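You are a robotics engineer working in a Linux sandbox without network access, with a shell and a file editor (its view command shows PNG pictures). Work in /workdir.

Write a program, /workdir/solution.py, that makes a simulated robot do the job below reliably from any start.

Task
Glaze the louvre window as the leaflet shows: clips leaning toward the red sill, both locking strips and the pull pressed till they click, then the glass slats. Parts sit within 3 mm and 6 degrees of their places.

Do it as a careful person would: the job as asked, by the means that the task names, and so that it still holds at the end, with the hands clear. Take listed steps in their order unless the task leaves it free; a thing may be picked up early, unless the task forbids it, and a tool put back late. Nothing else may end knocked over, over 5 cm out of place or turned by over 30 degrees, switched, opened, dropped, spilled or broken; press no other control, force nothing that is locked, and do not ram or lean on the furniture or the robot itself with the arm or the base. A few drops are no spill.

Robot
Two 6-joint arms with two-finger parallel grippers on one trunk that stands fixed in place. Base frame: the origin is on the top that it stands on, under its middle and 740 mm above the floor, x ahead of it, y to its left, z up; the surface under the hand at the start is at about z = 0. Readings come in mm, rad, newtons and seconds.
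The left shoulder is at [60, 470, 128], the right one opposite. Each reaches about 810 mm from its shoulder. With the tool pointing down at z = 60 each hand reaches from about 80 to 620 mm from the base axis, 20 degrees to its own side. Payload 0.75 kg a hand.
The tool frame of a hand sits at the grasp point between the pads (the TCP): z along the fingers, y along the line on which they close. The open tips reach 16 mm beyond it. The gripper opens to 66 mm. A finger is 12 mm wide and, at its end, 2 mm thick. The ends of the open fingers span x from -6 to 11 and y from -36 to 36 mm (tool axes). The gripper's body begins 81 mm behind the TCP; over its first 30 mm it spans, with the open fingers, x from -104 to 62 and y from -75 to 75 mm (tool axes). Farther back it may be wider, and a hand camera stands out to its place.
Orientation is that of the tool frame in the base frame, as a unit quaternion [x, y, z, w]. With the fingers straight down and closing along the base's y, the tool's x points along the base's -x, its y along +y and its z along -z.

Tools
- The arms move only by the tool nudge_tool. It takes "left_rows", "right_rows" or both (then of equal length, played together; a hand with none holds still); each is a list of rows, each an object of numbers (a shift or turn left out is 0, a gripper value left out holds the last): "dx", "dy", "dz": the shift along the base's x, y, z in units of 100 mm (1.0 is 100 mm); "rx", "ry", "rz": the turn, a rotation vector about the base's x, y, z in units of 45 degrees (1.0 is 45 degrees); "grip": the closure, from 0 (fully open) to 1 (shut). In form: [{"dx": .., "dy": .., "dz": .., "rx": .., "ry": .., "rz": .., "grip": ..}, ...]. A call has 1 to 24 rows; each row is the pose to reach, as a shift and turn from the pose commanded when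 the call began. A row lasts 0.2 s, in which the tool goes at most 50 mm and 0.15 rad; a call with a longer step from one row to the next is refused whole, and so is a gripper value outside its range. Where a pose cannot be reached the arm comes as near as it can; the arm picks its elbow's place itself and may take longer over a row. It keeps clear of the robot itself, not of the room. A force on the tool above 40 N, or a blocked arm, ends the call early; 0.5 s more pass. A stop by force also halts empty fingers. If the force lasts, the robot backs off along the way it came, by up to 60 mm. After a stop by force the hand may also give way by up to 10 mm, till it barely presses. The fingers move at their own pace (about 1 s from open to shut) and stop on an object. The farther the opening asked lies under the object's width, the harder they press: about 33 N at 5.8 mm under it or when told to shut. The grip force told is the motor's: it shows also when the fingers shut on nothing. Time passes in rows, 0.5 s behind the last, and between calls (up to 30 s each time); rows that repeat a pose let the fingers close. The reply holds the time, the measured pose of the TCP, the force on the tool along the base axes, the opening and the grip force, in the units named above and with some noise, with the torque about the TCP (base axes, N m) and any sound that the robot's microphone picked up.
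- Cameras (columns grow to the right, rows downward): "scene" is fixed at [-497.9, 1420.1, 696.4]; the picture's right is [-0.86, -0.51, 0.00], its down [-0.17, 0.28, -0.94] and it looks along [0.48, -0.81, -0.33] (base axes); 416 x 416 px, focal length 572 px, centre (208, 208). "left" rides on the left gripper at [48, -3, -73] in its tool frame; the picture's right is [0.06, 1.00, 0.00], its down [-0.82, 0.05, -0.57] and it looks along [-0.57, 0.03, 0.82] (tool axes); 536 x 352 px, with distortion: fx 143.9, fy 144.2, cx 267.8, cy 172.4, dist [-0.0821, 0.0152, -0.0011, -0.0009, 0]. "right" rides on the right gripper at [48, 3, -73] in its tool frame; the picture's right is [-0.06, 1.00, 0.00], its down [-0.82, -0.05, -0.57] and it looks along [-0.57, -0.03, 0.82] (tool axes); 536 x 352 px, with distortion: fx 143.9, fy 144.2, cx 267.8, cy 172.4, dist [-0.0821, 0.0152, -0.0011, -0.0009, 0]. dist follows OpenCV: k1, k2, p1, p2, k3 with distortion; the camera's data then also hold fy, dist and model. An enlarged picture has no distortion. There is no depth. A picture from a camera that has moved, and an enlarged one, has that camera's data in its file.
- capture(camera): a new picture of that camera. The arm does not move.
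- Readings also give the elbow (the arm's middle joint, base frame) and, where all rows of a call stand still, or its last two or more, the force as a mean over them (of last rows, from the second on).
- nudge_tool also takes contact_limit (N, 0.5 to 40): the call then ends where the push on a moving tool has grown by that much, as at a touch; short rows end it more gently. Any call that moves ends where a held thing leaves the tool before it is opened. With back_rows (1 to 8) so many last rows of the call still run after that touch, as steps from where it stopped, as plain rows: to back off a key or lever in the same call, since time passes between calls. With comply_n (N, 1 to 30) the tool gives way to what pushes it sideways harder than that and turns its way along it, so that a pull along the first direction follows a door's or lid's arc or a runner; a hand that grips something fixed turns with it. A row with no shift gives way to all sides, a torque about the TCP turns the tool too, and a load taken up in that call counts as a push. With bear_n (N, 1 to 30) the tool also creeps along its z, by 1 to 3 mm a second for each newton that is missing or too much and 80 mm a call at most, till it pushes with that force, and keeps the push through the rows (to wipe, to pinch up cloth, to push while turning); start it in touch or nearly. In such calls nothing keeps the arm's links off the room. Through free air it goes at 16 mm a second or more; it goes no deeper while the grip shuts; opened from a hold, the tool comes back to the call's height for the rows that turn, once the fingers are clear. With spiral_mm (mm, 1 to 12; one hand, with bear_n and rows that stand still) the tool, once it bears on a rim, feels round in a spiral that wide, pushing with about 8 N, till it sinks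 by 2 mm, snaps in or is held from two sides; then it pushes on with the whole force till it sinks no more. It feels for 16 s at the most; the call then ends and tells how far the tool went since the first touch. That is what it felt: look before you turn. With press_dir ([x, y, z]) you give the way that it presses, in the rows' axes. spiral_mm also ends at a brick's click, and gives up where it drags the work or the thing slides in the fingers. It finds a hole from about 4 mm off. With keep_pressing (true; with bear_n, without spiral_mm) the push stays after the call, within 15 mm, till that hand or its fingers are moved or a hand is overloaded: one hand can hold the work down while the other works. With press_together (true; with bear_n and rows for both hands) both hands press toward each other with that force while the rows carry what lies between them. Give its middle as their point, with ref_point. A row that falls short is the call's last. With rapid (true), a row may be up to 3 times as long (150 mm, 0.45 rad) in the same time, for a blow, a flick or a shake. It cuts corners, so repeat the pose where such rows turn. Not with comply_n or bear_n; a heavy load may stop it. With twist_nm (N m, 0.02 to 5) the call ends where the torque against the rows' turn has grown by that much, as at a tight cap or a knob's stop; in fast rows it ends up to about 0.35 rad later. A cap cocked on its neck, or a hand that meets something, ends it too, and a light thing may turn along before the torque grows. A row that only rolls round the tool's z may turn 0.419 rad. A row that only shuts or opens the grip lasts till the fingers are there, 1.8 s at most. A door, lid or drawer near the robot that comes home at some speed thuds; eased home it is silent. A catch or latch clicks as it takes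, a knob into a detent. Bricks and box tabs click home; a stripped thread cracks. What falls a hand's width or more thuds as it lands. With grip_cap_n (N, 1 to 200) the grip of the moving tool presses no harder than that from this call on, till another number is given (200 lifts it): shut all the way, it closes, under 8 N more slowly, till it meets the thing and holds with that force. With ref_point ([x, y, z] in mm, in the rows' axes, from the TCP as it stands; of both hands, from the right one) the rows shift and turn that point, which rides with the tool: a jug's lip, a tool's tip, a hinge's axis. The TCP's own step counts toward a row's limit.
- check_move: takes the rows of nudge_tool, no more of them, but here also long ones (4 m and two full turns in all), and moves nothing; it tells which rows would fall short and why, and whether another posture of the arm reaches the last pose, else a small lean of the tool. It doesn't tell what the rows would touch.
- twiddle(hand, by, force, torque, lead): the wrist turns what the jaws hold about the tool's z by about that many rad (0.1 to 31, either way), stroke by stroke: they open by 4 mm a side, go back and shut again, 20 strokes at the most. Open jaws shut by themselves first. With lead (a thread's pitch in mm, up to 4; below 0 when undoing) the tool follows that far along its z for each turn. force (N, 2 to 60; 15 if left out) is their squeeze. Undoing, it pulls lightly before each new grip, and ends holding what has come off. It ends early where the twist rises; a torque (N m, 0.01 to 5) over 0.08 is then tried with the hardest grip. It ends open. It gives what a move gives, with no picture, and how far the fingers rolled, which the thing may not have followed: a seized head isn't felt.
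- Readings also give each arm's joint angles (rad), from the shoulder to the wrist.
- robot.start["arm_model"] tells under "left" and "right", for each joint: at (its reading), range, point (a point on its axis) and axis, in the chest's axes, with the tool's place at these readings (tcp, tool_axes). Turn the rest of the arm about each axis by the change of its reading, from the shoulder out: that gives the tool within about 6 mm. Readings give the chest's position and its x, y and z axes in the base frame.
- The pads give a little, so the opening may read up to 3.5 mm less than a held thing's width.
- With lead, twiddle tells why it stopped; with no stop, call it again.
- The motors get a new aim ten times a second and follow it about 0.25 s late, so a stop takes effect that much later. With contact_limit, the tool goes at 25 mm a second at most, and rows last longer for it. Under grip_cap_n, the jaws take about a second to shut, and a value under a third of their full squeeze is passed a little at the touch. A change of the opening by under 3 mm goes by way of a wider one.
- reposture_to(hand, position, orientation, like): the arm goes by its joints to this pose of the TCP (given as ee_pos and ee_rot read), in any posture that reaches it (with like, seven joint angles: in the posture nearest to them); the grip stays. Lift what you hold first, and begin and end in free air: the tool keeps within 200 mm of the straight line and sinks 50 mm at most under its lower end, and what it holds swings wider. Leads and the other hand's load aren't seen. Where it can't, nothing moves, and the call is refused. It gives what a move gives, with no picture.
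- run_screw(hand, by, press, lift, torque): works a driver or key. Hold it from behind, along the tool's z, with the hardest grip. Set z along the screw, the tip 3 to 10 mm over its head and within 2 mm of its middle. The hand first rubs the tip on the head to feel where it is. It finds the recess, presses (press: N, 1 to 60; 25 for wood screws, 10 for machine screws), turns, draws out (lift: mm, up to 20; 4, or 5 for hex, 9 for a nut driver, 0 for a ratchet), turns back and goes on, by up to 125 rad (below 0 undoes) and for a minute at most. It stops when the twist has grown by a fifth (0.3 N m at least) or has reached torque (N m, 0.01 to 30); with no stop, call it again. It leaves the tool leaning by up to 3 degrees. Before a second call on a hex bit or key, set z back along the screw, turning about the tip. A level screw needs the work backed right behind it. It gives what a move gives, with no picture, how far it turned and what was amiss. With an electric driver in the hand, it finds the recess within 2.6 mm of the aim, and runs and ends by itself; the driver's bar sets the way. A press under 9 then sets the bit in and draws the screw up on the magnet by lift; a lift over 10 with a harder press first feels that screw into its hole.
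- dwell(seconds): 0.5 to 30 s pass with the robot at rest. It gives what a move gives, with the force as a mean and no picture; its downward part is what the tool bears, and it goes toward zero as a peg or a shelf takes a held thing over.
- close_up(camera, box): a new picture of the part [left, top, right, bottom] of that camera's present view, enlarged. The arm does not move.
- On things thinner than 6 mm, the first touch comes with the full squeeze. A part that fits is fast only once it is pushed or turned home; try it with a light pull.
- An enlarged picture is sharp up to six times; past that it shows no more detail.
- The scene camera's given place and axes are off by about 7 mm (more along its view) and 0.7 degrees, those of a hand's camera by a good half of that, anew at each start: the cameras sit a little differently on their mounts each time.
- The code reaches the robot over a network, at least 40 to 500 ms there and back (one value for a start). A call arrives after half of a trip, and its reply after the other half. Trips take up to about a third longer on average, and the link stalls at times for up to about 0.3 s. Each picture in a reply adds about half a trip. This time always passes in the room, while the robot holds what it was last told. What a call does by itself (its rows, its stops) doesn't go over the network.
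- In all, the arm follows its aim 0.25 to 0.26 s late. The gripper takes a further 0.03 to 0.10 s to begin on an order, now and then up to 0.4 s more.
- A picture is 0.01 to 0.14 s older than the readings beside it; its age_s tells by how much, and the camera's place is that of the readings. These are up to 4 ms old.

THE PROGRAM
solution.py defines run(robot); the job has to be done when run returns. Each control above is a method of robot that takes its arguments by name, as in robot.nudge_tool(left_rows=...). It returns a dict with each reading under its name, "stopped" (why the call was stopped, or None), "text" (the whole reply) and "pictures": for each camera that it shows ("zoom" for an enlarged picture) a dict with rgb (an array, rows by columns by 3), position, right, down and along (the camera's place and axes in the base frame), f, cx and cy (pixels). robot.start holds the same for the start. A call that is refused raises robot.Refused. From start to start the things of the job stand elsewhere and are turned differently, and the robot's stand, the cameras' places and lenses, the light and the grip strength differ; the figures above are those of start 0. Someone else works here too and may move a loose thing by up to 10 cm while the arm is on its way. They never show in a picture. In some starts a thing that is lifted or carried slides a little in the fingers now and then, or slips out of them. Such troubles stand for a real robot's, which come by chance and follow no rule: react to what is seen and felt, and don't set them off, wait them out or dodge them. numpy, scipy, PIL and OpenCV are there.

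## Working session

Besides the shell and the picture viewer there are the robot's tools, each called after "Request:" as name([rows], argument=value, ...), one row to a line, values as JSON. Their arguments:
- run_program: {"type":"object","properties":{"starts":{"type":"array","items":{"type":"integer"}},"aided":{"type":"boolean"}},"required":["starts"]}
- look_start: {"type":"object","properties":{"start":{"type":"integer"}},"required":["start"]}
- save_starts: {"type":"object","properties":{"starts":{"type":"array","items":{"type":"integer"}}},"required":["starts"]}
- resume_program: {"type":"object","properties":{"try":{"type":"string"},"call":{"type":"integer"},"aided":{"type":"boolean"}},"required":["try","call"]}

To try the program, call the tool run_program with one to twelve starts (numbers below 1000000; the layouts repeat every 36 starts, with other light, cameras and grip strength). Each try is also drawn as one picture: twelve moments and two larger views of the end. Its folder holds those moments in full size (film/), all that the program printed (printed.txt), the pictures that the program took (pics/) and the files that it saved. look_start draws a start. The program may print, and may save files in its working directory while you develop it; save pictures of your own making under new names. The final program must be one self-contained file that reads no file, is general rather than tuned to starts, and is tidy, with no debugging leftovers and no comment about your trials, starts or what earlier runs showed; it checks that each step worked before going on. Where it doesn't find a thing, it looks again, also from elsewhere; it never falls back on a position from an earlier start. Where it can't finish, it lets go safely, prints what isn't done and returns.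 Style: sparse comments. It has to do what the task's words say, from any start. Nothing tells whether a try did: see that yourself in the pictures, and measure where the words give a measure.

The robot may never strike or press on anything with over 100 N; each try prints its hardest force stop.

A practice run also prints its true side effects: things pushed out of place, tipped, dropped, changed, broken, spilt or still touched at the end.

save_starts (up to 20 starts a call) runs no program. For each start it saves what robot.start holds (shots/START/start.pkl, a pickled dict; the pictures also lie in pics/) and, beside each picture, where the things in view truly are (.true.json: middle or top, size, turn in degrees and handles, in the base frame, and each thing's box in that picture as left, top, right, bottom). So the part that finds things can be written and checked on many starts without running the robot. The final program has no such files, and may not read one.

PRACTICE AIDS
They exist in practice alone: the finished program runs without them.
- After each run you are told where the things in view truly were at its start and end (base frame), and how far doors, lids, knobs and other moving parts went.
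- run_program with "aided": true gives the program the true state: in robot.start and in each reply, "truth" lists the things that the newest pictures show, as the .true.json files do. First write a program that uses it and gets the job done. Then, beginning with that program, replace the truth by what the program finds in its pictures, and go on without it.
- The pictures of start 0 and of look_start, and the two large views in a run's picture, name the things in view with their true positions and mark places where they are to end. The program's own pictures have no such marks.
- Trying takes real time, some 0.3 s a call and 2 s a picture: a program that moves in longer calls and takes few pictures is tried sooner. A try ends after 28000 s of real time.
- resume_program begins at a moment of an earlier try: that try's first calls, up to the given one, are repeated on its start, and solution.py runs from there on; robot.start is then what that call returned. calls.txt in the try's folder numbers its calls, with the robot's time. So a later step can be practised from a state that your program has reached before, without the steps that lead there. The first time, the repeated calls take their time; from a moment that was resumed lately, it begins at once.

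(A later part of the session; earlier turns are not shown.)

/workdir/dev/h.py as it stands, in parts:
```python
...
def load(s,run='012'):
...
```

Request:
run_program(starts=[253,267,270,271,280,284,285,286,287,289], aided=false)

```text
start 253: the program ran to its end; ended at 1581 s after 683 calls; force stops 0; side effects: none; picture: runs/051_start253/film.png
truly, at the start (base frame, mm): louvre window frame middle [278.0, 143.0, 20.0], turned -89.0 degrees; slat clip middle [60.0, -332.0, 11.0], turned -72.0 degrees; slat clip middle [494.0, -221.0, 11.0], turned 92.0 degrees; slat clip middle [322.0, -196.0, 27.0], turned 108.0 degrees; slat clip middle [547.0, -296.0, 11.0], turned 96.0 degrees; slat clip middle [69.0, -206.0, 11.0], turned 69.0 degrees; slat clip middle [270.0, -409.0, 11.0], turned -73.0 degrees; glass slat middle [205.0, 465.0, 51.0], turned -90.0 degrees; glass slat middle [265.0, 465.0, 51.0], turned -90.0 degrees; glass slat middle [325.0, 465.0, 51.0], turned -90.0 degrees; locking strip middle [305.0, -58.0, 16.0], turned -90.0 degrees; locking strip middle [305.0, -112.0, 16.0], turned -90.0 degrees; brass pull middle [469.0, 16.0, 18.0], turned -87.0 degrees; leaflet middle [626.0, 172.0, 133.0], turned -90.0 degrees
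truly, at the end (base frame, mm): louvre window frame middle [278.0, 142.0, 20.0], turned -89.0 degrees; slat clip middle [361.0, 263.0, 52.0], turned -89.0 degrees; slat clip middle [211.0, 261.0, 52.0], turned -89.0 degrees; slat clip middle [286.0, 262.0, 52.0], turned -89.0 degrees; slat clip middle [365.0, 25.0, 52.0], turned -89.0 degrees; slat clip middle [215.0, 23.0, 52.0], turned -89.0 degrees; slat clip middle [290.0, 24.0, 52.0], turned -89.0 degrees; glass slat middle [206.0, 142.0, 63.0], turned 91.0 degrees; glass slat middle [281.0, 143.0, 63.0], turned 91.0 degrees; glass slat middle [356.0, 144.0, 63.0], turned 91.0 degrees; locking strip middle [282.0, 276.0, 42.0], turned -89.0 degrees; locking strip middle [287.0, 9.0, 42.0], turned 91.0 degrees; brass pull middle [155.0, 140.0, 49.0], turned -10.0 degrees
The window is glazed.

start 267: the program ran to its end; ended at 1181 s after 552 calls; force stops 0; side effects: none; picture: runs/051_start267/film.png
truly, at the start (base frame, mm): louvre window frame middle [289.0, 124.0, 20.0], turned -90.0 degrees; slat clip middle [562.0, -62.0, 11.0], turned 119.0 degrees; slat clip middle [86.0, -179.0, 11.0], turned -55.0 degrees; slat clip middle [486.0, -352.0, 11.0], turned -91.0 degrees; slat clip middle [44.0, -324.0, 11.0], turned -35.0 degrees; slat clip middle [464.0, -399.0, 11.0], turned -114.0 degrees; slat clip middle [212.0, -379.0, 11.0], turned -114.0 degrees; glass slat middle [255.0, 415.0, 51.0], turned -90.0 degrees; glass slat middle [315.0, 415.0, 51.0], turned -90.0 degrees; glass slat middle [375.0, 415.0, 51.0], turned -90.0 degrees; locking strip middle [311.0, -54.0, 10.0], turned 95.0 degrees; locking strip middle [355.0, -162.0, 16.0], turned -90.0 degrees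; brass pull middle [536.0, -268.0, 18.0], turned -115.0 degrees; leaflet middle [640.0, 202.0, 133.0], turned -86.0 degrees
truly, at the end (base frame, mm): louvre window frame middle [291.0, 119.0, 20.0], turned -90.0 degrees; slat clip middle [376.0, 237.0, 52.0], turned -90.0 degrees; slat clip middle [226.0, 238.0, 52.0], turned -90.0 degrees; slat clip middle [301.0, 238.0, 52.0], turned -90.0 degrees; slat clip middle [301.0, 0.0, 52.0], turned -90.0 degrees; slat clip middle [226.0, 0.0, 52.0], turned -90.0 degrees; slat clip middle [376.0, 0.0, 52.0], turned -90.0 degrees; glass slat middle [219.0, 119.0, 63.0], turned 90.0 degrees; glass slat middle [294.0, 119.0, 63.0], turned 90.0 degrees; glass slat middle [369.0, 118.0, 63.0], turned 90.0 degrees; locking strip middle [297.0, -15.0, 42.0], turned 90.0 degrees; locking strip middle [297.0, 253.0, 42.0], turned 90.0 degrees; brass pull middle [168.0, 119.0, 49.0], turned 22.0 degrees
The window is glazed.

start 270: the program ran to its end; ended at 1115 s after 577 calls; force stops 0; side effects: none; picture: runs/051_start270/film.png
truly, at the start (base frame, mm): louvre window frame middle [264.0, 139.0, 20.0], turned 5.0 degrees; slat clip middle [64.0, -162.0, 11.0], turned -120.0 degrees; slat clip middle [567.0, -190.0, 11.0], turned 103.0 degrees; slat clip middle [166.0, -353.0, 11.0], turned -95.0 degrees; slat clip middle [418.0, -302.0, 11.0], turned -23.0 degrees; slat clip middle [140.0, -283.0, 12.0], turned 129.0 degrees; slat clip middle [347.0, -314.0, 13.0], turned 75.0 degrees; glass slat middle [205.0, 465.0, 51.0], turned -90.0 degrees; glass slat middle [265.0, 465.0, 51.0], turned -90.0 degrees; glass slat middle [325.0, 465.0, 51.0], turned -90.0 degrees; locking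 strip middle [305.0, -58.0, 16.0], turned -90.0 degrees; locking strip middle [305.0, -112.0, 16.0], turned -90.0 degrees; brass pull middle [508.0, -109.0, 18.0], turned 71.0 degrees; leaflet middle [624.0, 221.0, 133.0], turned -96.0 degrees
truly, at the end (base frame, mm): louvre window frame middle [264.0, 139.0, 20.0], turned 5.0 degrees; slat clip middle [152.0, 63.0, 52.0], turned 5.0 degrees; slat clip middle [138.0, 213.0, 52.0], turned 5.0 degrees; slat clip middle [145.0, 138.0, 52.0], turned 5.0 degrees; slat clip middle [389.0, 85.0, 52.0], turned 6.0 degrees; slat clip middle [382.0, 159.0, 52.0], turned 5.0 degrees; slat clip middle [375.0, 234.0, 52.0], turned 5.0 degrees; glass slat middle [271.0, 67.0, 63.0], turned -175.0 degrees; glass slat middle [265.0, 141.0, 63.0], turned 5.0 degrees; glass slat middle [257.0, 216.0, 63.0], turned -175.0 degrees; locking strip middle [130.0, 133.0, 42.0], turned 5.0 degrees; locking strip middle [397.0, 157.0, 42.0], turned -175.0 degrees; brass pull middle [275.0, 16.0, 49.0], turned -151.0 degrees
The window is glazed.

start 271: the program ran to its end; ended at 1285 s after 552 calls; force stops 0; side effects: none; picture: runs/051_start271/film.png
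truly, at the start (base frame, mm): louvre window frame middle [320.0, 172.0, 20.0], turned -88.0 degrees; slat clip middle [444.0, -226.0, 11.0], turned 9.0 degrees; slat clip middle [136.0, 29.0, 11.0], turned 94.0 degrees; slat clip middle [519.0, -266.0, 11.0], turned 8.0 degrees; slat clip middle [189.0, -42.0, 11.0], turned 158.0 degrees; slat clip middle [559.0, -143.0, 11.0], turned -158.0 degrees; slat clip middle [329.0, -397.0, 11.0], turned -73.0 degrees; glass slat middle [255.0, 465.0, 51.0], turned -90.0 degrees; glass slat middle [315.0, 465.0, 51.0], turned -90.0 degrees; glass slat middle [375.0, 465.0, 51.0], turned -90.0 degrees; locking strip middle [145.0, -312.0, 10.0], turned 72.0 degrees; locking strip middle [355.0, -112.0, 16.0], turned -90.0 degrees; brass pull middle [222.0, -213.0, 13.0], turned 134.0 degrees; leaflet middle [613.0, 141.0, 133.0], turned -95.0 degrees
truly, at the end (base frame, mm): louvre window frame middle [322.0, 172.0, 20.0], turned -89.0 degrees; slat clip middle [329.0, 291.0, 52.0], turned -89.0 degrees; slat clip middle [254.0, 289.0, 52.0], turned -89.0 degrees; slat clip middle [404.0, 293.0, 52.0], turned -89.0 degrees; slat clip middle [260.0, 51.0, 52.0], turned -88.0 degrees; slat clip middle [410.0, 56.0, 52.0], turned -88.0 degrees; slat clip middle [335.0, 54.0, 52.0], turned -88.0 degrees; glass slat middle [250.0, 170.0, 63.0], turned 91.0 degrees; glass slat middle [324.0, 172.0, 63.0], turned 91.0 degrees; glass slat middle [399.0, 174.0, 63.0], turned 91.0 degrees; locking strip middle [324.0, 306.0, 42.0], turned 91.0 degrees; locking strip middle [331.0, 39.0, 42.0], turned -89.0 degrees; brass pull middle [199.0, 169.0, 49.0], turned 2.0 degrees
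The window is glazed.

start 280: the program ran to its end; ended at 1241 s after 590 calls; force stops 0; side effects: none; picture: runs/051_start280/film.png
truly, at the start (base frame, mm): louvre window frame middle [346.0, 102.0, 20.0], turned 1.0 degrees; slat clip middle [413.0, -316.0, 12.0], turned 56.0 degrees; slat clip middle [318.0, -210.0, 15.0], turned 102.0 degrees; slat clip middle [148.0, -252.0, 11.0], turned -68.0 degrees; slat clip middle [128.0, -121.0, 11.0], turned -60.0 degrees; slat clip middle [156.0, -355.0, 11.0], turned -6.0 degrees; slat clip middle [615.0, -238.0, 11.0], turned -20.0 degrees; glass slat middle [255.0, 415.0, 51.0], turned -90.0 degrees; glass slat middle [315.0, 415.0, 51.0], turned -90.0 degrees; glass slat middle [375.0, 415.0, 51.0], turned -90.0 degrees; locking strip middle [355.0, -108.0, 16.0], turned -90.0 degrees; locking strip middle [355.0, -162.0, 16.0], turned -90.0 degrees; brass pull middle [302.0, -411.0, 18.0], turned -27.0 degrees; leaflet middle [684.0, 65.0, 133.0], turned -92.0 degrees
truly, at the end (base frame, mm): louvre window frame middle [346.0, 102.0, 20.0], turned 1.0 degrees; slat clip middle [227.0, 110.0, 52.0], turned 1.0 degrees; slat clip middle [225.0, 185.0, 52.0], turned 1.0 degrees; slat clip middle [228.0, 35.0, 52.0], turned 1.0 degrees; slat clip middle [466.0, 40.0, 52.0], turned 1.0 degrees; slat clip middle [463.0, 190.0, 52.0], turned 1.0 degrees; slat clip middle [464.0, 115.0, 52.0], turned 1.0 degrees; glass slat middle [347.0, 30.0, 63.0], turned 1.0 degrees; glass slat middle [346.0, 105.0, 63.0], turned -179.0 degrees; glass slat middle [344.0, 180.0, 63.0], turned 1.0 degrees; locking strip middle [212.0, 105.0, 42.0], turned 1.0 degrees; locking strip middle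 [480.0, 111.0, 42.0], turned 1.0 degrees; brass pull middle [348.0, -21.0, 49.0], turned -102.0 degrees
The window is glazed.

start 284: the program ran to its end; ended at 1055 s after 556 calls; force stops 0; side effects: none; picture: runs/051_start284/film.png
truly, at the start (base frame, mm): louvre window frame middle [357.0, 153.0, 20.0], turned -95.0 degrees; slat clip middle [510.0, -279.0, 11.0], turned -83.0 degrees; slat clip middle [487.0, -215.0, 11.0], turned 103.0 degrees; slat clip middle [270.0, -262.0, 16.0], turned 42.0 degrees; slat clip middle [44.0, -285.0, 11.0], turned -127.0 degrees; slat clip middle [609.0, -193.0, 11.0], turned -60.0 degrees; slat clip middle [335.0, -377.0, 11.0], turned -15.0 degrees; glass slat middle [255.0, 465.0, 51.0], turned -90.0 degrees; glass slat middle [315.0, 465.0, 51.0], turned -90.0 degrees; glass slat middle [375.0, 465.0, 51.0], turned -90.0 degrees; locking strip middle [355.0, -58.0, 16.0], turned -90.0 degrees; locking strip middle [500.0, -115.0, 14.0], turned 91.0 degrees; brass pull middle [79.0, 11.0, 18.0], turned 9.0 degrees; leaflet middle [681.0, 233.0, 133.0], turned -90.0 degrees
truly, at the end (base frame, mm): louvre window frame middle [365.0, 152.0, 20.0], turned -96.0 degrees; slat clip middle [387.0, 269.0, 52.0], turned -96.0 degrees; slat clip middle [313.0, 276.0, 52.0], turned -96.0 degrees; slat clip middle [462.0, 261.0, 52.0], turned -96.0 degrees; slat clip middle [363.0, 32.0, 52.0], turned -96.0 degrees; slat clip middle [437.0, 25.0, 52.0], turned -96.0 degrees; slat clip middle [288.0, 40.0, 52.0], turned -95.0 degrees; glass slat middle [293.0, 159.0, 63.0], turned 84.0 degrees; glass slat middle [368.0, 151.0, 63.0], turned -96.0 degrees; glass slat middle [442.0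, 144.0, 63.0], turned 84.0 degrees; locking strip middle [385.0, 285.0, 42.0], turned -96.0 degrees; locking strip middle [357.0, 18.0, 42.0], turned 84.0 degrees; brass pull middle [243.0, 165.0, 49.0], turned 76.0 degrees
The window is glazed.

start 285: the program ran to its end; ended at 1456 s after 726 calls; force stops 0; side effects: none; picture: runs/051_start285/film.png
truly, at the start (base frame, mm): louvre window frame middle [402.0, 12.0, 20.0], turned -90.0 degrees; slat clip middle [426.0, -253.0, 13.0], turned 162.0 degrees; slat clip middle [114.0, -292.0, 11.0], turned -28.0 degrees; slat clip middle [336.0, -402.0, 16.0], turned 62.0 degrees; slat clip middle [277.0, -255.0, 21.0], turned 88.0 degrees; slat clip middle [506.0, -408.0, 11.0], turned -7.0 degrees; slat clip middle [406.0, -373.0, 13.0], turned 82.0 degrees; glass slat middle [255.0, 315.0, 51.0], turned -90.0 degrees; glass slat middle [315.0, 315.0, 51.0], turned -90.0 degrees; glass slat middle [375.0, 315.0, 51.0], turned -90.0 degrees; locking strip middle [398.0, -200.0, 16.0], turned -86.0 degrees; locking strip middle [345.0, -502.0, 10.0], turned -80.0 degrees; brass pull middle [578.0, -333.0, 18.0], turned -40.0 degrees; leaflet middle [693.0, 3.0, 133.0], turned -89.0 degrees
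truly, at the end (base frame, mm): louvre window frame middle [400.0, 9.0, 20.0], turned -90.0 degrees; slat clip middle [409.0, 128.0, 52.0], turned -90.0 degrees; slat clip middle [334.0, 128.0, 52.0], turned -90.0 degrees; slat clip middle [484.0, 129.0, 52.0], turned -90.0 degrees; slat clip middle [336.0, -109.0, 52.0], turned -90.0 degrees; slat clip middle [411.0, -110.0, 52.0], turned -89.0 degrees; slat clip middle [486.0, -109.0, 52.0], turned -90.0 degrees; glass slat middle [327.0, 10.0, 63.0], turned 90.0 degrees; glass slat middle [477.0, 10.0, 63.0], turned 90.0 degrees; glass slat middle [402.0, 9.0, 63.0], turned 90.0 degrees; locking strip middle [405.0, 143.0, 42.0], turned 91.0 degrees; locking strip middle [407.0, -125.0, 42.0], turned 90.0 degrees; brass pull middle [277.0, 9.0, 49.0], turned -155.0 degrees
The window is glazed.

start 286: the program ran to its end; ended at 1204 s after 597 calls; force stops 0; side effects: none; picture: runs/051_start286/film.png
truly, at the start (base frame, mm): louvre window frame middle [331.0, 108.0, 20.0], turned -86.0 degrees; slat clip middle [81.0, -202.0, 11.0], turned -43.0 degrees; slat clip middle [343.0, -431.0, 11.0], turned 36.0 degrees; slat clip middle [87.0, -342.0, 11.0], turned 81.0 degrees; slat clip middle [533.0, -189.0, 15.0], turned -179.0 degrees; slat clip middle [363.0, -318.0, 16.0], turned 19.0 degrees; slat clip middle [558.0, -88.0, 11.0], turned 103.0 degrees; glass slat middle [255.0, 415.0, 51.0], turned -90.0 degrees; glass slat middle [315.0, 415.0, 51.0], turned -90.0 degrees; glass slat middle [375.0, 415.0, 51.0], turned -90.0 degrees; locking strip middle [355.0, -108.0, 16.0], turned -90.0 degrees; locking strip middle [355.0, -162.0, 16.0], turned -90.0 degrees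; brass pull middle [529.0, -38.0, 18.0], turned -89.0 degrees; leaflet middle [692.0, 74.0, 133.0], turned -89.0 degrees
truly, at the end (base frame, mm): louvre window frame middle [331.0, 108.0, 20.0], turned -86.0 degrees; slat clip middle [259.0, 223.0, 52.0], turned -86.0 degrees; slat clip middle [334.0, 228.0, 52.0], turned -86.0 degrees; slat clip middle [408.0, 232.0, 52.0], turned -86.0 degrees; slat clip middle [349.0, -10.0, 52.0], turned -86.0 degrees; slat clip middle [424.0, -5.0, 52.0], turned -86.0 degrees; slat clip middle [274.0, -14.0, 52.0], turned -86.0 degrees; glass slat middle [259.0, 104.0, 63.0], turned 94.0 degrees; glass slat middle [334.0, 109.0, 63.0], turned 94.0 degrees; glass slat middle [409.0, 113.0, 63.0], turned 94.0 degrees; locking strip middle [329.0, 242.0, 42.0], turned 94.0 degrees; locking strip middle [346.0, -25.0, 42.0], turned 94.0 degrees; brass pull middle [208.0, 100.0, 49.0], turned -76.0 degrees
The window is glazed.

start 287: the program ran to its end; ended at 1654 s after 725 calls; force stops 0; side effects: none; picture: runs/051_start287/film.png
truly, at the start (base frame, mm): louvre window frame middle [389.0, 4.0, 20.0], turned -83.0 degrees; slat clip middle [299.0, -497.0, 11.0], turned 119.0 degrees; slat clip middle [499.0, -364.0, 11.0], turned -99.0 degrees; slat clip middle [387.0, -359.0, 16.0], turned -125.0 degrees; slat clip middle [318.0, -441.0, 15.0], turned 83.0 degrees; slat clip middle [566.0, -250.0, 11.0], turned -159.0 degrees; slat clip middle [453.0, -453.0, 13.0], turned -175.0 degrees; glass slat middle [255.0, 315.0, 51.0], turned -90.0 degrees; glass slat middle [315.0, 315.0, 51.0], turned -90.0 degrees; glass slat middle [375.0, 315.0, 51.0], turned -90.0 degrees; locking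 strip middle [99.0, -199.0, 10.0], turned -26.0 degrees; locking strip middle [355.0, -262.0, 16.0], turned -90.0 degrees; brass pull middle [230.0, -202.0, 18.0], turned -10.0 degrees; leaflet middle [688.0, 26.0, 133.0], turned -92.0 degrees
truly, at the end (base frame, mm): louvre window frame middle [380.0, 8.0, 20.0], turned -80.0 degrees; slat clip middle [370.0, 127.0, 52.0], turned -80.0 degrees; slat clip middle [296.0, 115.0, 52.0], turned -80.0 degrees; slat clip middle [444.0, 140.0, 52.0], turned -80.0 degrees; slat clip middle [483.0, -95.0, 52.0], turned -80.0 degrees; slat clip middle [409.0, -107.0, 52.0], turned -80.0 degrees; slat clip middle [335.0, -120.0, 52.0], turned -80.0 degrees; glass slat middle [308.0, -4.0, 63.0], turned 100.0 degrees; glass slat middle [456.0, 21.0, 63.0], turned -80.0 degrees; glass slat middle [382.0, 8.0, 63.0], turned 100.0 degrees; locking strip middle [363.0, 141.0, 42.0], turned -80.0 degrees; locking strip middle [408.0, -123.0, 42.0], turned 99.0 degrees; brass pull middle [258.0, -12.0, 49.0], turned 74.0 degrees
The window is glazed.

start 289: the program ran to its end; ended at 1140 s after 530 calls; force stops 0; side effects: none; picture: runs/051_start289/film.png
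truly, at the start (base frame, mm): louvre window frame middle [278.0, 143.0, 20.0], turned -89.0 degrees; slat clip middle [60.0, -332.0, 11.0], turned -72.0 degrees; slat clip middle [493.0, -221.0, 11.0], turned 92.0 degrees; slat clip middle [322.0, -196.0, 27.0], turned 108.0 degrees; slat clip middle [547.0, -296.0, 11.0], turned 96.0 degrees; slat clip middle [69.0, -206.0, 11.0], turned 69.0 degrees; slat clip middle [270.0, -409.0, 11.0], turned -73.0 degrees; glass slat middle [205.0, 465.0, 51.0], turned -90.0 degrees; glass slat middle [265.0, 465.0, 51.0], turned -90.0 degrees; glass slat middle [325.0, 465.0, 51.0], turned -90.0 degrees; locking strip middle [305.0, -58.0, 16.0], turned -90.0 degrees; locking strip middle [305.0, -112.0, 16.0], turned -90.0 degrees; brass pull middle [469.0, 16.0, 18.0], turned -87.0 degrees; leaflet middle [626.0, 172.0, 133.0], turned -90.0 degrees
truly, at the end (base frame, mm): louvre window frame middle [278.0, 143.0, 20.0], turned -89.0 degrees; slat clip middle [361.0, 263.0, 52.0], turned -89.0 degrees; slat clip middle [211.0, 261.0, 52.0], turned -89.0 degrees; slat clip middle [286.0, 262.0, 52.0], turned -89.0 degrees; slat clip middle [291.0, 24.0, 52.0], turned -89.0 degrees; slat clip middle [366.0, 26.0, 52.0], turned -89.0 degrees; slat clip middle [216.0, 23.0, 52.0], turned -88.0 degrees; glass slat middle [206.0, 142.0, 63.0], turned 91.0 degrees; glass slat middle [281.0, 143.0, 63.0], turned 91.0 degrees; glass slat middle [356.0, 144.0, 63.0], turned 91.0 degrees; locking strip middle [281.0, 277.0, 42.0], turned -89.0 degrees; locking strip middle [287.0, 9.0, 42.0], turned 91.0 degrees; brass pull middle [155.0, 140.0, 49.0], turned -39.0 degrees
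The window is glazed.
```

```bash
cd /workdir && cp /tmp/clean_051.py solution.py; for r in runs/051_*; do echo $r; awk '/^> fill/{k=$NF} /^!!/{print "  ",k,substr($0,1,130)}' $r/log.txt | uniq -c; done
```

```text
runs/051_start253
      1    0 !!  the fingers met something at the white clip
      1    0 !!  no free path for the right arm
      1    0 !!  the white clip does not go in
      1    2 !!  the white clip had to be moved into the open
      2    3 !!  the black clip is not made out in the hand
      1    9 !!  the frame is not where it was
runs/051_start267
      1    7 !!  the strip had to be moved into the open
runs/051_start270
      1    1 !!  the white clip is not made out in the hand
      1    7 !!  no free path for the right arm
runs/051_start271
      1    1 !!  the white clip is not made out in the hand
runs/051_start280
      1    0 !!  the white clip is not made out in the hand
      1    2 !!  the white clip had to be moved into the open
      1    2 !!  the white clip is not made out in the hand
runs/051_start284
      1    2 !!  the white clip had to be moved into the open
runs/051_start285
      1    0 !!  the white clip is not made out in the hand
      1    2 !!  the white clip had to be moved into the open
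      1    6 !!  the fingers reach too far round the strip
      2    7 !!  the strip is not where it was
      1    7 !!  the strip has slipped
      1    7 !!  the strip is not made out in the hand
      1    7 !!  the fingers reach too far round the strip
runs/051_start286
      1    2 !!  the white clip is not where it was
      1    2 !!  the white clip had to be moved into the open
      2    4 !!  the black clip is not made out in the hand
      1    5 !!  the black clip had to be moved into the open
runs/051_start287
      1    2 !!  the white clip had to be moved into the open
      1    5 !!  the black clip had to be moved into the open
      1    5 !!  the black clip is not made out in the hand
      1    6 !!  the strip does not go in
      1    6 !!  the fingers reach too far round the strip
runs/051_start289
      1    2 !!  the fingers met something at the white clip
      1    2 !!  the white clip had to be moved into the open
```

Request:
run_program(starts=[325,293,306,297,300,303,308,315,321,323], aided=false)

```text
start 325: the program ran to its end; ended at 1170 s after 555 calls; force stops 0; side effects: none; picture: runs/052_start325/film.png
truly, at the start (base frame, mm): louvre window frame middle [278.0, 143.0, 20.0], turned -89.0 degrees; slat clip middle [60.0, -332.0, 11.0], turned -72.0 degrees; slat clip middle [493.0, -221.0, 11.0], turned 92.0 degrees; slat clip middle [322.0, -196.0, 27.0], turned 108.0 degrees; slat clip middle [547.0, -296.0, 11.0], turned 96.0 degrees; slat clip middle [69.0, -206.0, 11.0], turned 69.0 degrees; slat clip middle [270.0, -409.0, 11.0], turned -73.0 degrees; glass slat middle [205.0, 465.0, 51.0], turned -90.0 degrees; glass slat middle [265.0, 465.0, 51.0], turned -90.0 degrees; glass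 slat middle [325.0, 465.0, 51.0], turned -90.0 degrees; locking strip middle [305.0, -58.0, 16.0], turned -90.0 degrees; locking strip middle [305.0, -112.0, 16.0], turned -90.0 degrees; brass pull middle [469.0, 16.0, 18.0], turned -87.0 degrees; leaflet middle [626.0, 172.0, 133.0], turned -90.0 degrees
truly, at the end (base frame, mm): louvre window frame middle [279.0, 143.0, 20.0], turned -89.0 degrees; slat clip middle [362.0, 264.0, 52.0], turned -89.0 degrees; slat clip middle [287.0, 263.0, 52.0], turned -89.0 degrees; slat clip middle [212.0, 261.0, 52.0], turned -89.0 degrees; slat clip middle [291.0, 25.0, 52.0], turned -89.0 degrees; slat clip middle [216.0, 23.0, 52.0], turned -88.0 degrees; slat clip middle [366.0, 26.0, 52.0], turned -89.0 degrees; glass slat middle [207.0, 141.0, 63.0], turned -89.0 degrees; glass slat middle [281.0, 144.0, 63.0], turned 91.0 degrees; glass slat middle [356.0, 145.0, 63.0], turned 91.0 degrees; locking strip middle [282.0, 277.0, 42.0], turned -89.0 degrees; locking strip middle [287.0, 9.0, 42.0], turned 91.0 degrees; brass pull middle [156.0, 141.0, 49.0], turned -12.0 degrees
The window is glazed.

start 293: the program ran to its end; ended at 2351 s after 1205 calls; force stops 0; side effects: none; picture: runs/052_start293/film.png
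truly, at the start (base frame, mm): louvre window frame middle [370.0, 151.0, 20.0], turned 87.0 degrees; slat clip middle [494.0, -189.0, 13.0], turned -6.0 degrees; slat clip middle [466.0, -242.0, 13.0], turned -155.0 degrees; slat clip middle [141.0, -245.0, 11.0], turned -38.0 degrees; slat clip middle [65.0, -322.0, 11.0], turned -87.0 degrees; slat clip middle [128.0, -128.0, 11.0], turned 33.0 degrees; slat clip middle [205.0, -253.0, 14.0], turned -50.0 degrees; glass slat middle [205.0, 465.0, 51.0], turned -90.0 degrees; glass slat middle [265.0, 465.0, 51.0], turned -90.0 degrees; glass slat middle [325.0, 465.0, 51.0], turned -90.0 degrees; locking strip middle [305.0, -58.0, 16.0], turned -90.0 degrees; locking strip middle [400.0, -108.0, 16.0], turned -88.0 degrees; brass pull middle [340.0, -356.0, 18.0], turned 57.0 degrees; leaflet middle [641.0, 159.0, 133.0], turned -89.0 degrees
truly, at the end (base frame, mm): louvre window frame middle [371.0, 154.0, 20.0], turned 87.0 degrees; slat clip middle [431.0, 32.0, 52.0], turned 87.0 degrees; slat clip middle [356.0, 35.0, 52.0], turned 87.0 degrees; slat clip middle [281.0, 39.0, 52.0], turned 87.0 degrees; slat clip middle [367.0, 273.0, 52.0], turned 88.0 degrees; slat clip middle [442.0, 270.0, 52.0], turned 88.0 degrees; slat clip middle [292.0, 276.0, 52.0], turned 88.0 degrees; glass slat middle [444.0, 151.0, 63.0], turned 87.0 degrees; glass slat middle [369.0, 154.0, 63.0], turned 87.0 degrees; glass slat middle [294.0, 157.0, 63.0], turned -93.0 degrees; locking strip middle [359.0, 20.0, 42.0], turned -93.0 degrees; locking strip middle [371.0, 288.0, 42.0], turned -92.0 degrees; brass pull middle [494.0, 148.0, 49.0], turned -125.0 degrees
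The window is glazed.

start 306: the program ran to its end; ended at 1138 s after 578 calls; force stops 0; side effects: none; picture: runs/052_start306/film.png
truly, at the start (base frame, mm): louvre window frame middle [264.0, 139.0, 20.0], turned 5.0 degrees; slat clip middle [64.0, -162.0, 11.0], turned -120.0 degrees; slat clip middle [567.0, -190.0, 11.0], turned 103.0 degrees; slat clip middle [166.0, -353.0, 11.0], turned -95.0 degrees; slat clip middle [418.0, -302.0, 11.0], turned -23.0 degrees; slat clip middle [140.0, -283.0, 12.0], turned 129.0 degrees; slat clip middle [347.0, -314.0, 13.0], turned 75.0 degrees; glass slat middle [205.0, 465.0, 51.0], turned -90.0 degrees; glass slat middle [265.0, 465.0, 51.0], turned -90.0 degrees; glass slat middle [325.0, 465.0, 51.0], turned -90.0 degrees; locking strip middle [305.0, -58.0, 16.0], turned -90.0 degrees; locking strip middle [305.0, -112.0, 16.0], turned -90.0 degrees; brass pull middle [508.0, -109.0, 18.0], turned 71.0 degrees; leaflet middle [624.0, 221.0, 133.0], turned -96.0 degrees
truly, at the end (base frame, mm): louvre window frame middle [264.0, 138.0, 20.0], turned 5.0 degrees; slat clip middle [152.0, 63.0, 52.0], turned 5.0 degrees; slat clip middle [145.0, 137.0, 52.0], turned 5.0 degrees; slat clip middle [138.0, 212.0, 52.0], turned 5.0 degrees; slat clip middle [388.0, 85.0, 52.0], turned 5.0 degrees; slat clip middle [381.0, 160.0, 52.0], turned 6.0 degrees; slat clip middle [374.0, 234.0, 52.0], turned 6.0 degrees; glass slat middle [271.0, 66.0, 63.0], turned 5.0 degrees; glass slat middle [264.0, 141.0, 63.0], turned 5.0 degrees; glass slat middle [257.0, 216.0, 63.0], turned -175.0 degrees; locking strip middle [130.0, 132.0, 42.0], turned 5.0 degrees; locking strip middle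 [397.0, 157.0, 42.0], turned -175.0 degrees; brass pull middle [275.0, 16.0, 49.0], turned -114.0 degrees
The window is glazed.

start 297: the program ran to its end; ended at 1089 s after 506 calls; force stops 0; side effects: none; picture: runs/052_start297/film.png
truly, at the start (base frame, mm): louvre window frame middle [262.0, 99.0, 20.0], turned -178.0 degrees; slat clip middle [584.0, -230.0, 11.0], turned 102.0 degrees; slat clip middle [534.0, -284.0, 11.0], turned -94.0 degrees; slat clip middle [107.0, -177.0, 11.0], turned -88.0 degrees; slat clip middle [288.0, -205.0, 25.0], turned -178.0 degrees; slat clip middle [276.0, -387.0, 13.0], turned 17.0 degrees; slat clip middle [66.0, -224.0, 13.0], turned -137.0 degrees; glass slat middle [255.0, 415.0, 51.0], turned -90.0 degrees; glass slat middle [315.0, 415.0, 51.0], turned -90.0 degrees; glass slat middle [375.0, 415.0, 51.0], turned -90.0 degrees; locking strip middle [355.0, -108.0, 16.0], turned -90.0 degrees; locking strip middle [355.0, -162.0, 16.0], turned -90.0 degrees; brass pull middle [398.0, -380.0, 18.0], turned -55.0 degrees; leaflet middle [579.0, 179.0, 133.0], turned -97.0 degrees
truly, at the end (base frame, mm): louvre window frame middle [264.0, 100.0, 20.0], turned -178.0 degrees; slat clip middle [386.0, 19.0, 52.0], turned -178.0 degrees; slat clip middle [381.0, 169.0, 52.0], turned -178.0 degrees; slat clip middle [144.0, 161.0, 52.0], turned -179.0 degrees; slat clip middle [148.0, 11.0, 52.0], turned -178.0 degrees; slat clip middle [146.0, 86.0, 52.0], turned -178.0 degrees; glass slat middle [263.0, 172.0, 63.0], turned -178.0 degrees; glass slat middle [264.0, 97.0, 63.0], turned -178.0 degrees; glass slat middle [266.0, 22.0, 63.0], turned 2.0 degrees; locking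 strip middle [130.0, 90.0, 42.0], turned 2.0 degrees; locking strip middle [398.0, 98.0, 42.0], turned 2.0 degrees; brass pull middle [260.0, 223.0, 49.0], turned -40.0 degrees
The window is glazed.

start 300: the program ran to its end; ended at 1322 s after 592 calls; force stops 0; side effects: none; picture: runs/052_start300/film.png
truly, at the start (base frame, mm): louvre window frame middle [347.0, 85.0, 20.0], turned 0.0 degrees; slat clip middle [314.0, -387.0, 11.0], turned 173.0 degrees; slat clip middle [381.0, -433.0, 11.0], turned -31.0 degrees; slat clip middle [617.0, -123.0, 11.0], turned 126.0 degrees; slat clip middle [143.0, -202.0, 11.0], turned 64.0 degrees; slat clip middle [351.0, -294.0, 16.0], turned -48.0 degrees; slat clip middle [553.0, -272.0, 11.0], turned 120.0 degrees; glass slat middle [255.0, 415.0, 51.0], turned -90.0 degrees; glass slat middle [315.0, 415.0, 51.0], turned -90.0 degrees; glass slat middle [375.0, 415.0, 51.0], turned -90.0 degrees; locking strip middle [261.0, -97.0, 16.0], turned -92.0 degrees; locking strip middle [361.0, -206.0, 14.0], turned 81.0 degrees; brass pull middle [145.0, -342.0, 18.0], turned -152.0 degrees; leaflet middle [673.0, 204.0, 133.0], turned -84.0 degrees
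truly, at the end (base frame, mm): louvre window frame middle [347.0, 85.0, 20.0], turned 0.0 degrees; slat clip middle [228.0, 95.0, 52.0], turned 0.0 degrees; slat clip middle [228.0, 20.0, 52.0], turned 0.0 degrees; slat clip middle [228.0, 170.0, 52.0], turned 0.0 degrees; slat clip middle [466.0, 20.0, 52.0], turned 1.0 degrees; slat clip middle [466.0, 170.0, 52.0], turned 0.0 degrees; slat clip middle [466.0, 95.0, 52.0], turned 0.0 degrees; glass slat middle [348.0, 12.0, 63.0], turned 180.0 degrees; glass slat middle [347.0, 162.0, 63.0], turned -180.0 degrees; glass slat middle [347.0, 87.0, 63.0], turned 0.0 degrees; locking strip middle [213.0, 91.0, 42.0], turned -180.0 degrees; locking strip middle [481.0, 91.0, 42.0], turned 0.0 degrees; brass pull middle [347.0, -38.0, 49.0], turned -19.0 degrees
The window is glazed.

start 303: the program ran to its end; ended at 1159 s after 562 calls; force stops 0; side effects: none; picture: runs/052_start303/film.png
truly, at the start (base frame, mm): louvre window frame middle [289.0, 124.0, 20.0], turned -90.0 degrees; slat clip middle [562.0, -62.0, 11.0], turned 119.0 degrees; slat clip middle [86.0, -179.0, 11.0], turned -55.0 degrees; slat clip middle [486.0, -352.0, 11.0], turned -91.0 degrees; slat clip middle [464.0, -400.0, 11.0], turned -114.0 degrees; slat clip middle [212.0, -379.0, 11.0], turned -114.0 degrees; glass slat middle [255.0, 415.0, 51.0], turned -90.0 degrees; glass slat middle [315.0, 415.0, 51.0], turned -90.0 degrees; glass slat middle [375.0, 415.0, 51.0], turned -90.0 degrees; locking strip middle [311.0, -54.0, 10.0], turned 95.0 degrees; locking strip middle [355.0, -162.0, 16.0], turned -90.0 degrees; brass pull middle [536.0, -268.0, 18.0], turned -115.0 degrees; leaflet middle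 [640.0, 202.0, 133.0], turned -86.0 degrees
truly, at the end (base frame, mm): louvre window frame middle [290.0, 120.0, 20.0], turned -90.0 degrees; slat clip middle [375.0, 239.0, 52.0], turned -90.0 degrees; slat clip middle [225.0, 239.0, 52.0], turned -90.0 degrees; slat clip middle [300.0, 239.0, 52.0], turned -90.0 degrees; slat clip middle [375.0, 1.0, 52.0], turned -90.0 degrees; slat clip middle [225.0, 1.0, 52.0], turned -90.0 degrees; slat clip middle [300.0, 1.0, 52.0], turned -90.0 degrees; glass slat middle [218.0, 120.0, 63.0], turned 90.0 degrees; glass slat middle [293.0, 120.0, 63.0], turned 90.0 degrees; glass slat middle [368.0, 120.0, 63.0], turned 90.0 degrees; locking strip middle [296.0, -14.0, 42.0], turned 90.0 degrees; locking strip middle [296.0, 254.0, 42.0], turned 90.0 degrees; brass pull middle [167.0, 119.0, 49.0], turned 26.0 degrees
The window is glazed.

start 308: the program ran to its end; ended at 1088 s after 544 calls; force stops 0; side effects: none; picture: runs/052_start308/film.png
truly, at the start (base frame, mm): louvre window frame middle [399.0, 92.0, 20.0], turned -89.0 degrees; slat clip middle [392.0, -173.0, 13.0], turned 69.0 degrees; slat clip middle [490.0, -308.0, 11.0], turned -7.0 degrees; slat clip middle [315.0, -381.0, 11.0], turned -108.0 degrees; slat clip middle [569.0, -401.0, 11.0], turned 37.0 degrees; slat clip middle [551.0, -263.0, 11.0], turned 3.0 degrees; slat clip middle [164.0, -309.0, 11.0], turned -136.0 degrees; glass slat middle [255.0, 415.0, 51.0], turned -90.0 degrees; glass slat middle [315.0, 415.0, 51.0], turned -90.0 degrees; glass slat middle [375.0, 415.0, 51.0], turned -90.0 degrees; locking strip middle [355.0, -108.0, 16.0], turned -90.0 degrees; locking strip middle [151.0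, 173.0, 10.0], turned -150.0 degrees; brass pull middle [542.0, -169.0, 18.0], turned 28.0 degrees; leaflet middle [679.0, 81.0, 133.0], turned -90.0 degrees
truly, at the end (base frame, mm): louvre window frame middle [400.0, 92.0, 20.0], turned -90.0 degrees; slat clip middle [486.0, 210.0, 52.0], turned -90.0 degrees; slat clip middle [336.0, 210.0, 52.0], turned -90.0 degrees; slat clip middle [411.0, 210.0, 52.0], turned -90.0 degrees; slat clip middle [334.0, -27.0, 52.0], turned -90.0 degrees; slat clip middle [409.0, -28.0, 52.0], turned -90.0 degrees; slat clip middle [484.0, -28.0, 52.0], turned -90.0 degrees; glass slat middle [403.0, 91.0, 63.0], turned 90.0 degrees; glass slat middle [478.0, 91.0, 63.0], turned 90.0 degrees; glass slat middle [328.0, 91.0, 63.0], turned 90.0 degrees; locking strip middle [405.0, -42.0, 42.0], turned -90.0 degrees; locking strip middle [407.0, 225.0, 42.0], turned -90.0 degrees; brass pull middle [277.0, 92.0, 49.0], turned 86.0 degrees
The window is glazed.

start 315: the program ran to its end; ended at 1154 s after 533 calls; force stops 0; side effects: none; picture: runs/052_start315/film.png
truly, at the start (base frame, mm): louvre window frame middle [353.0, 87.0, 20.0], turned -92.0 degrees; slat clip middle [425.0, -422.0, 11.0], turned 33.0 degrees; slat clip middle [541.0, -232.0, 11.0], turned -158.0 degrees; slat clip middle [495.0, -360.0, 11.0], turned -26.0 degrees; slat clip middle [225.0, -409.0, 11.0], turned -27.0 degrees; slat clip middle [38.0, -249.0, 11.0], turned -47.0 degrees; slat clip middle [278.0, -265.0, 14.0], turned -25.0 degrees; glass slat middle [255.0, 415.0, 51.0], turned -90.0 degrees; glass slat middle [315.0, 415.0, 51.0], turned -90.0 degrees; glass slat middle [375.0, 415.0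, 51.0], turned -90.0 degrees; locking strip middle [355.0, -108.0, 16.0], turned -90.0 degrees; locking strip middle [355.0, -162.0, 16.0], turned -90.0 degrees; brass pull middle [395.0, -298.0, 21.0], turned -142.0 degrees; leaflet middle [665.0, 21.0, 133.0], turned -99.0 degrees
truly, at the end (base frame, mm): louvre window frame middle [354.0, 86.0, 20.0], turned -92.0 degrees; slat clip middle [368.0, 204.0, 52.0], turned -92.0 degrees; slat clip middle [443.0, 202.0, 52.0], turned -92.0 degrees; slat clip middle [293.0, 207.0, 52.0], turned -92.0 degrees; slat clip middle [436.0, -36.0, 52.0], turned -91.0 degrees; slat clip middle [361.0, -34.0, 52.0], turned -91.0 degrees; slat clip middle [286.0, -31.0, 52.0], turned -92.0 degrees; glass slat middle [282.0, 88.0, 63.0], turned 88.0 degrees; glass slat middle [357.0, 85.0, 63.0], turned 88.0 degrees; glass slat middle [432.0, 83.0, 63.0], turned 88.0 degrees; locking strip middle [357.0, -49.0, 42.0], turned 88.0 degrees; locking strip middle [364.0, 219.0, 42.0], turned 88.0 degrees; brass pull middle [231.0, 89.0, 49.0], turned 165.0 degrees
The window is glazed.

start 321: the program ran to its end; ended at 1194 s after 639 calls; force stops 0; side effects: none; picture: runs/052_start321/film.png
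truly, at the start (base frame, mm): louvre window frame middle [402.0, 12.0, 20.0], turned -90.0 degrees; slat clip middle [426.0, -253.0, 13.0], turned 162.0 degrees; slat clip middle [114.0, -292.0, 11.0], turned -28.0 degrees; slat clip middle [336.0, -402.0, 16.0], turned 62.0 degrees; slat clip middle [277.0, -255.0, 21.0], turned 88.0 degrees; slat clip middle [506.0, -408.0, 11.0], turned -7.0 degrees; slat clip middle [406.0, -373.0, 13.0], turned 82.0 degrees; glass slat middle [255.0, 315.0, 51.0], turned -90.0 degrees; glass slat middle [315.0, 315.0, 51.0], turned -90.0 degrees; glass slat middle [375.0, 315.0, 51.0], turned -90.0 degrees; locking strip middle [398.0, -200.0, 16.0], turned -86.0 degrees; locking strip middle [345.0, -502.0, 10.0], turned -80.0 degrees; brass pull middle [578.0, -333.0, 18.0], turned -40.0 degrees; leaflet middle [693.0, 2.0, 133.0], turned -89.0 degrees
truly, at the end (base frame, mm): louvre window frame middle [404.0, 10.0, 20.0], turned -90.0 degrees; slat clip middle [415.0, 129.0, 52.0], turned -90.0 degrees; slat clip middle [340.0, 129.0, 52.0], turned -90.0 degrees; slat clip middle [490.0, 129.0, 52.0], turned -90.0 degrees; slat clip middle [339.0, -108.0, 52.0], turned -90.0 degrees; slat clip middle [414.0, -109.0, 52.0], turned -89.0 degrees; slat clip middle [489.0, -109.0, 52.0], turned -90.0 degrees; glass slat middle [164.0, 255.0, 3.0], turned -91.0 degrees; glass slat middle [482.0, 10.0, 63.0], turned -90.0 degrees; glass slat middle [407.0, 10.0, 63.0], turned 90.0 degrees; locking strip middle [411.0, 144.0, 42.0], turned 90.0 degrees; locking strip middle [410.0, -124.0, 42.0], turned -90.0 degrees; brass pull middle [281.0, 11.0, 49.0], turned -95.0 degrees
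Stopped: no hand gets at the slat. Not fitted: slat

start 323: the program ran to its end; ended at 1230 s after 541 calls; force stops 0; side effects: none; picture: runs/052_start323/film.png
truly, at the start (base frame, mm): louvre window frame middle [389.0, 4.0, 20.0], turned -83.0 degrees; slat clip middle [299.0, -497.0, 11.0], turned 119.0 degrees; slat clip middle [499.0, -364.0, 11.0], turned -99.0 degrees; slat clip middle [387.0, -359.0, 16.0], turned -125.0 degrees; slat clip middle [318.0, -441.0, 15.0], turned 83.0 degrees; slat clip middle [566.0, -250.0, 11.0], turned -159.0 degrees; slat clip middle [453.0, -453.0, 13.0], turned -175.0 degrees; glass slat middle [255.0, 315.0, 51.0], turned -90.0 degrees; glass slat middle [315.0, 315.0, 51.0], turned -90.0 degrees; glass slat middle [375.0, 315.0, 51.0], turned -90.0 degrees; locking strip middle [99.0, -199.0, 10.0], turned -26.0 degrees; locking strip middle [355.0, -262.0, 16.0], turned -90.0 degrees; brass pull middle [230.0, -202.0, 18.0], turned -10.0 degrees; leaflet middle [688.0, 26.0, 133.0], turned -92.0 degrees
truly, at the end (base frame, mm): louvre window frame middle [389.0, 4.0, 20.0], turned -84.0 degrees; slat clip middle [311.0, 115.0, 52.0], turned -84.0 degrees; slat clip middle [386.0, 123.0, 52.0], turned -84.0 degrees; slat clip middle [460.0, 132.0, 52.0], turned -84.0 degrees; slat clip middle [338.0, -121.0, 52.0], turned -84.0 degrees; slat clip middle [413.0, -113.0, 52.0], turned -83.0 degrees; slat clip middle [487.0, -105.0, 52.0], turned -83.0 degrees; glass slat middle [318.0, -4.0, 63.0], turned 97.0 degrees; glass slat middle [392.0, 5.0, 63.0], turned 96.0 degrees; glass slat middle [467.0, 13.0, 63.0], turned -84.0 degrees; locking strip middle [380.0, 138.0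, 42.0], turned 96.0 degrees; locking strip middle [411.0, -129.0, 42.0], turned 96.0 degrees; brass pull middle [267.0, -10.0, 49.0], turned 80.0 degrees
The window is glazed.
```

```bash
cd /workdir && cmp solution.py /tmp/clean_051.py && cmp solution.py runs/052_start321/solution.py && echo same; awk '$2>990{printf "%s:%s:%s ", $1,$2,substr($4,1,5)} END{print ""}' runs/052_start321/calls.txt | cut -c1-2200
python3 - <<'E'
import glob, json, cv2, numpy as np
def sheet(run,pick,name,P=None):
    calls=[l.split() for l in open(f'runs/{run}/calls.txt') if l[0].isdigit()]
    cl=[c for c in calls if c[3]=='close_up']
    fs=sorted(glob.glob(f'runs/{run}/pics/*_zoom.png'),key=lambda f:int(f.split('/')[-1].split('_')[0]))
    out=[]
    for f,c in pick(list(zip(fs,cl))):
        j=json.load(open(f[:-4]+'.json')); im=cv2.imread(f)
        if P is not None:
            d=P-np.array(j['position']); x,y,z=[d@np.array(j[k]) for k in('right','down','along')]
            if z>0: cv2.circle(im,(int(j['cx']+j['f']*x/z),int(j['cy']+j['f']*y/z)),16,(0,0,255),2)
        cv2.putText(im,'#'+c[0]+' '+c[1],(4,18),0,.6,(0,255,255),2); out.append(cv2.resize(im,(400,262)))
    while len(out)%4: out.append(out[0]*0)
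    cv2.imwrite(name,np.vstack([np.hstack(out[i:i+4]) for i in range(0,len(out),4)]))
sheet('052_start297',lambda L:L[-20:-8],'v/b.png',np.array([383.5,94,60]))
def pick(L):
    # last steps before the repeated searching
    return L[-70::1][:0] or [x for x in L if float(x[1][1])>900][:20]
sheet('052_start321',pick,'v/a.png')
E
```

```text
same
514:990.6:repos 515:991.5:repos 516:993.1:dwell 517:994.3:nudge 518:996.2:nudge 519:996.3:close 520:1001.5:nudge 521:1003.5:nudge 522:1003.7:close 523:1008.1:nudge 524:1008.2:close 525:1011.6:nudge 526:1011.7:close 527:1017.2:nudge 528:1018.2:nudge 529:1018.3:close 530:1020.4:nudge 531:1020.5:close 532:1022.4:nudge 533:1023.8:nudge 534:1025.8:nudge 535:1026.8:nudge 536:1028.0:nudge 537:1029.2:nudge 538:1030.9:dwell 539:1033.5:nudge 540:1036.0:nudge 541:1036.1:close 542:1040.4:nudge 543:1040.5:close 544:1042.9:dwell 545:1045.3:nudge 546:1045.3:close 547:1047.9:nudge 548:1048.0:close 549:1049.8:dwell 550:1052.4:nudge 551:1052.5:close 552:1055.3:nudge 553:1055.5:close 554:1057.2:dwell 555:1059.3:nudge 556:1059.5:close 557:1061.8:nudge 558:1061.9:close 559:1063.7:dwell 560:1066.5:nudge 561:1066.6:close 562:1069.6:nudge 563:1069.7:close 564:1071.4:dwell 565:1073.2:nudge 566:1073.3:close 567:1075.5:nudge 568:1075.7:close 569:1077.4:dwell 570:1081.3:nudge 571:1081.4:close 572:1084.2:nudge 573:1084.3:close 574:1086.1:dwell 575:1088.5:nudge 576:1088.7:close 577:1091.5:nudge 578:1091.6:close 579:1093.3:dwell 580:1095.2:nudge 581:1095.3:close 582:1099.5:nudge 583:1099.7:close 584:1101.4:dwell 585:1104.9:nudge 586:1105.0:close 587:1108.3:nudge 588:1108.4:close 589:1110.2:dwell 590:1112.6:nudge 591:1112.7:close 592:1115.9:nudge 593:1116.0:close 594:1117.8:dwell 595:1121.5:nudge 596:1121.7:close 597:1124.8:nudge 598:1124.9:close 599:1126.7:dwell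 600:1130.0:nudge 601:1130.2:close 602:1135.4:nudge 603:1135.5:close 604:1137.3:dwell 605:1140.8:nudge 606:1140.9:close 607:1144.6:nudge 608:1144.7:close 609:1146.4:dwell 610:1149.4:nudge 611:1149.5:close 612:1152.2:nudge 613:1152.3:close 614:1154.1:dwell 615:1156.2:nudge 616:1156.3:close 617:1160.8:nudge 618:1160.9:close 619:1162.6:dwell 620:1164.4:nudge 621:1164.5:close 622:1167.0:nudge 623:1167.1:close 624:1168.8:dwell 625:1171.2:nudge 626:1171.3:close 627:1174.8:nudge 628:1174.9:close 629:1176.6:dwell 630:1179.1:nudge 631:1179.2:close 632:1183.2:nudge 633:1183.3:close 634:1185.0:dwell 635:1187.1:nudge 636:1187.2:close 637:1190.2:nudge 638:1190.3:close 639:1193.8:nudge 
```

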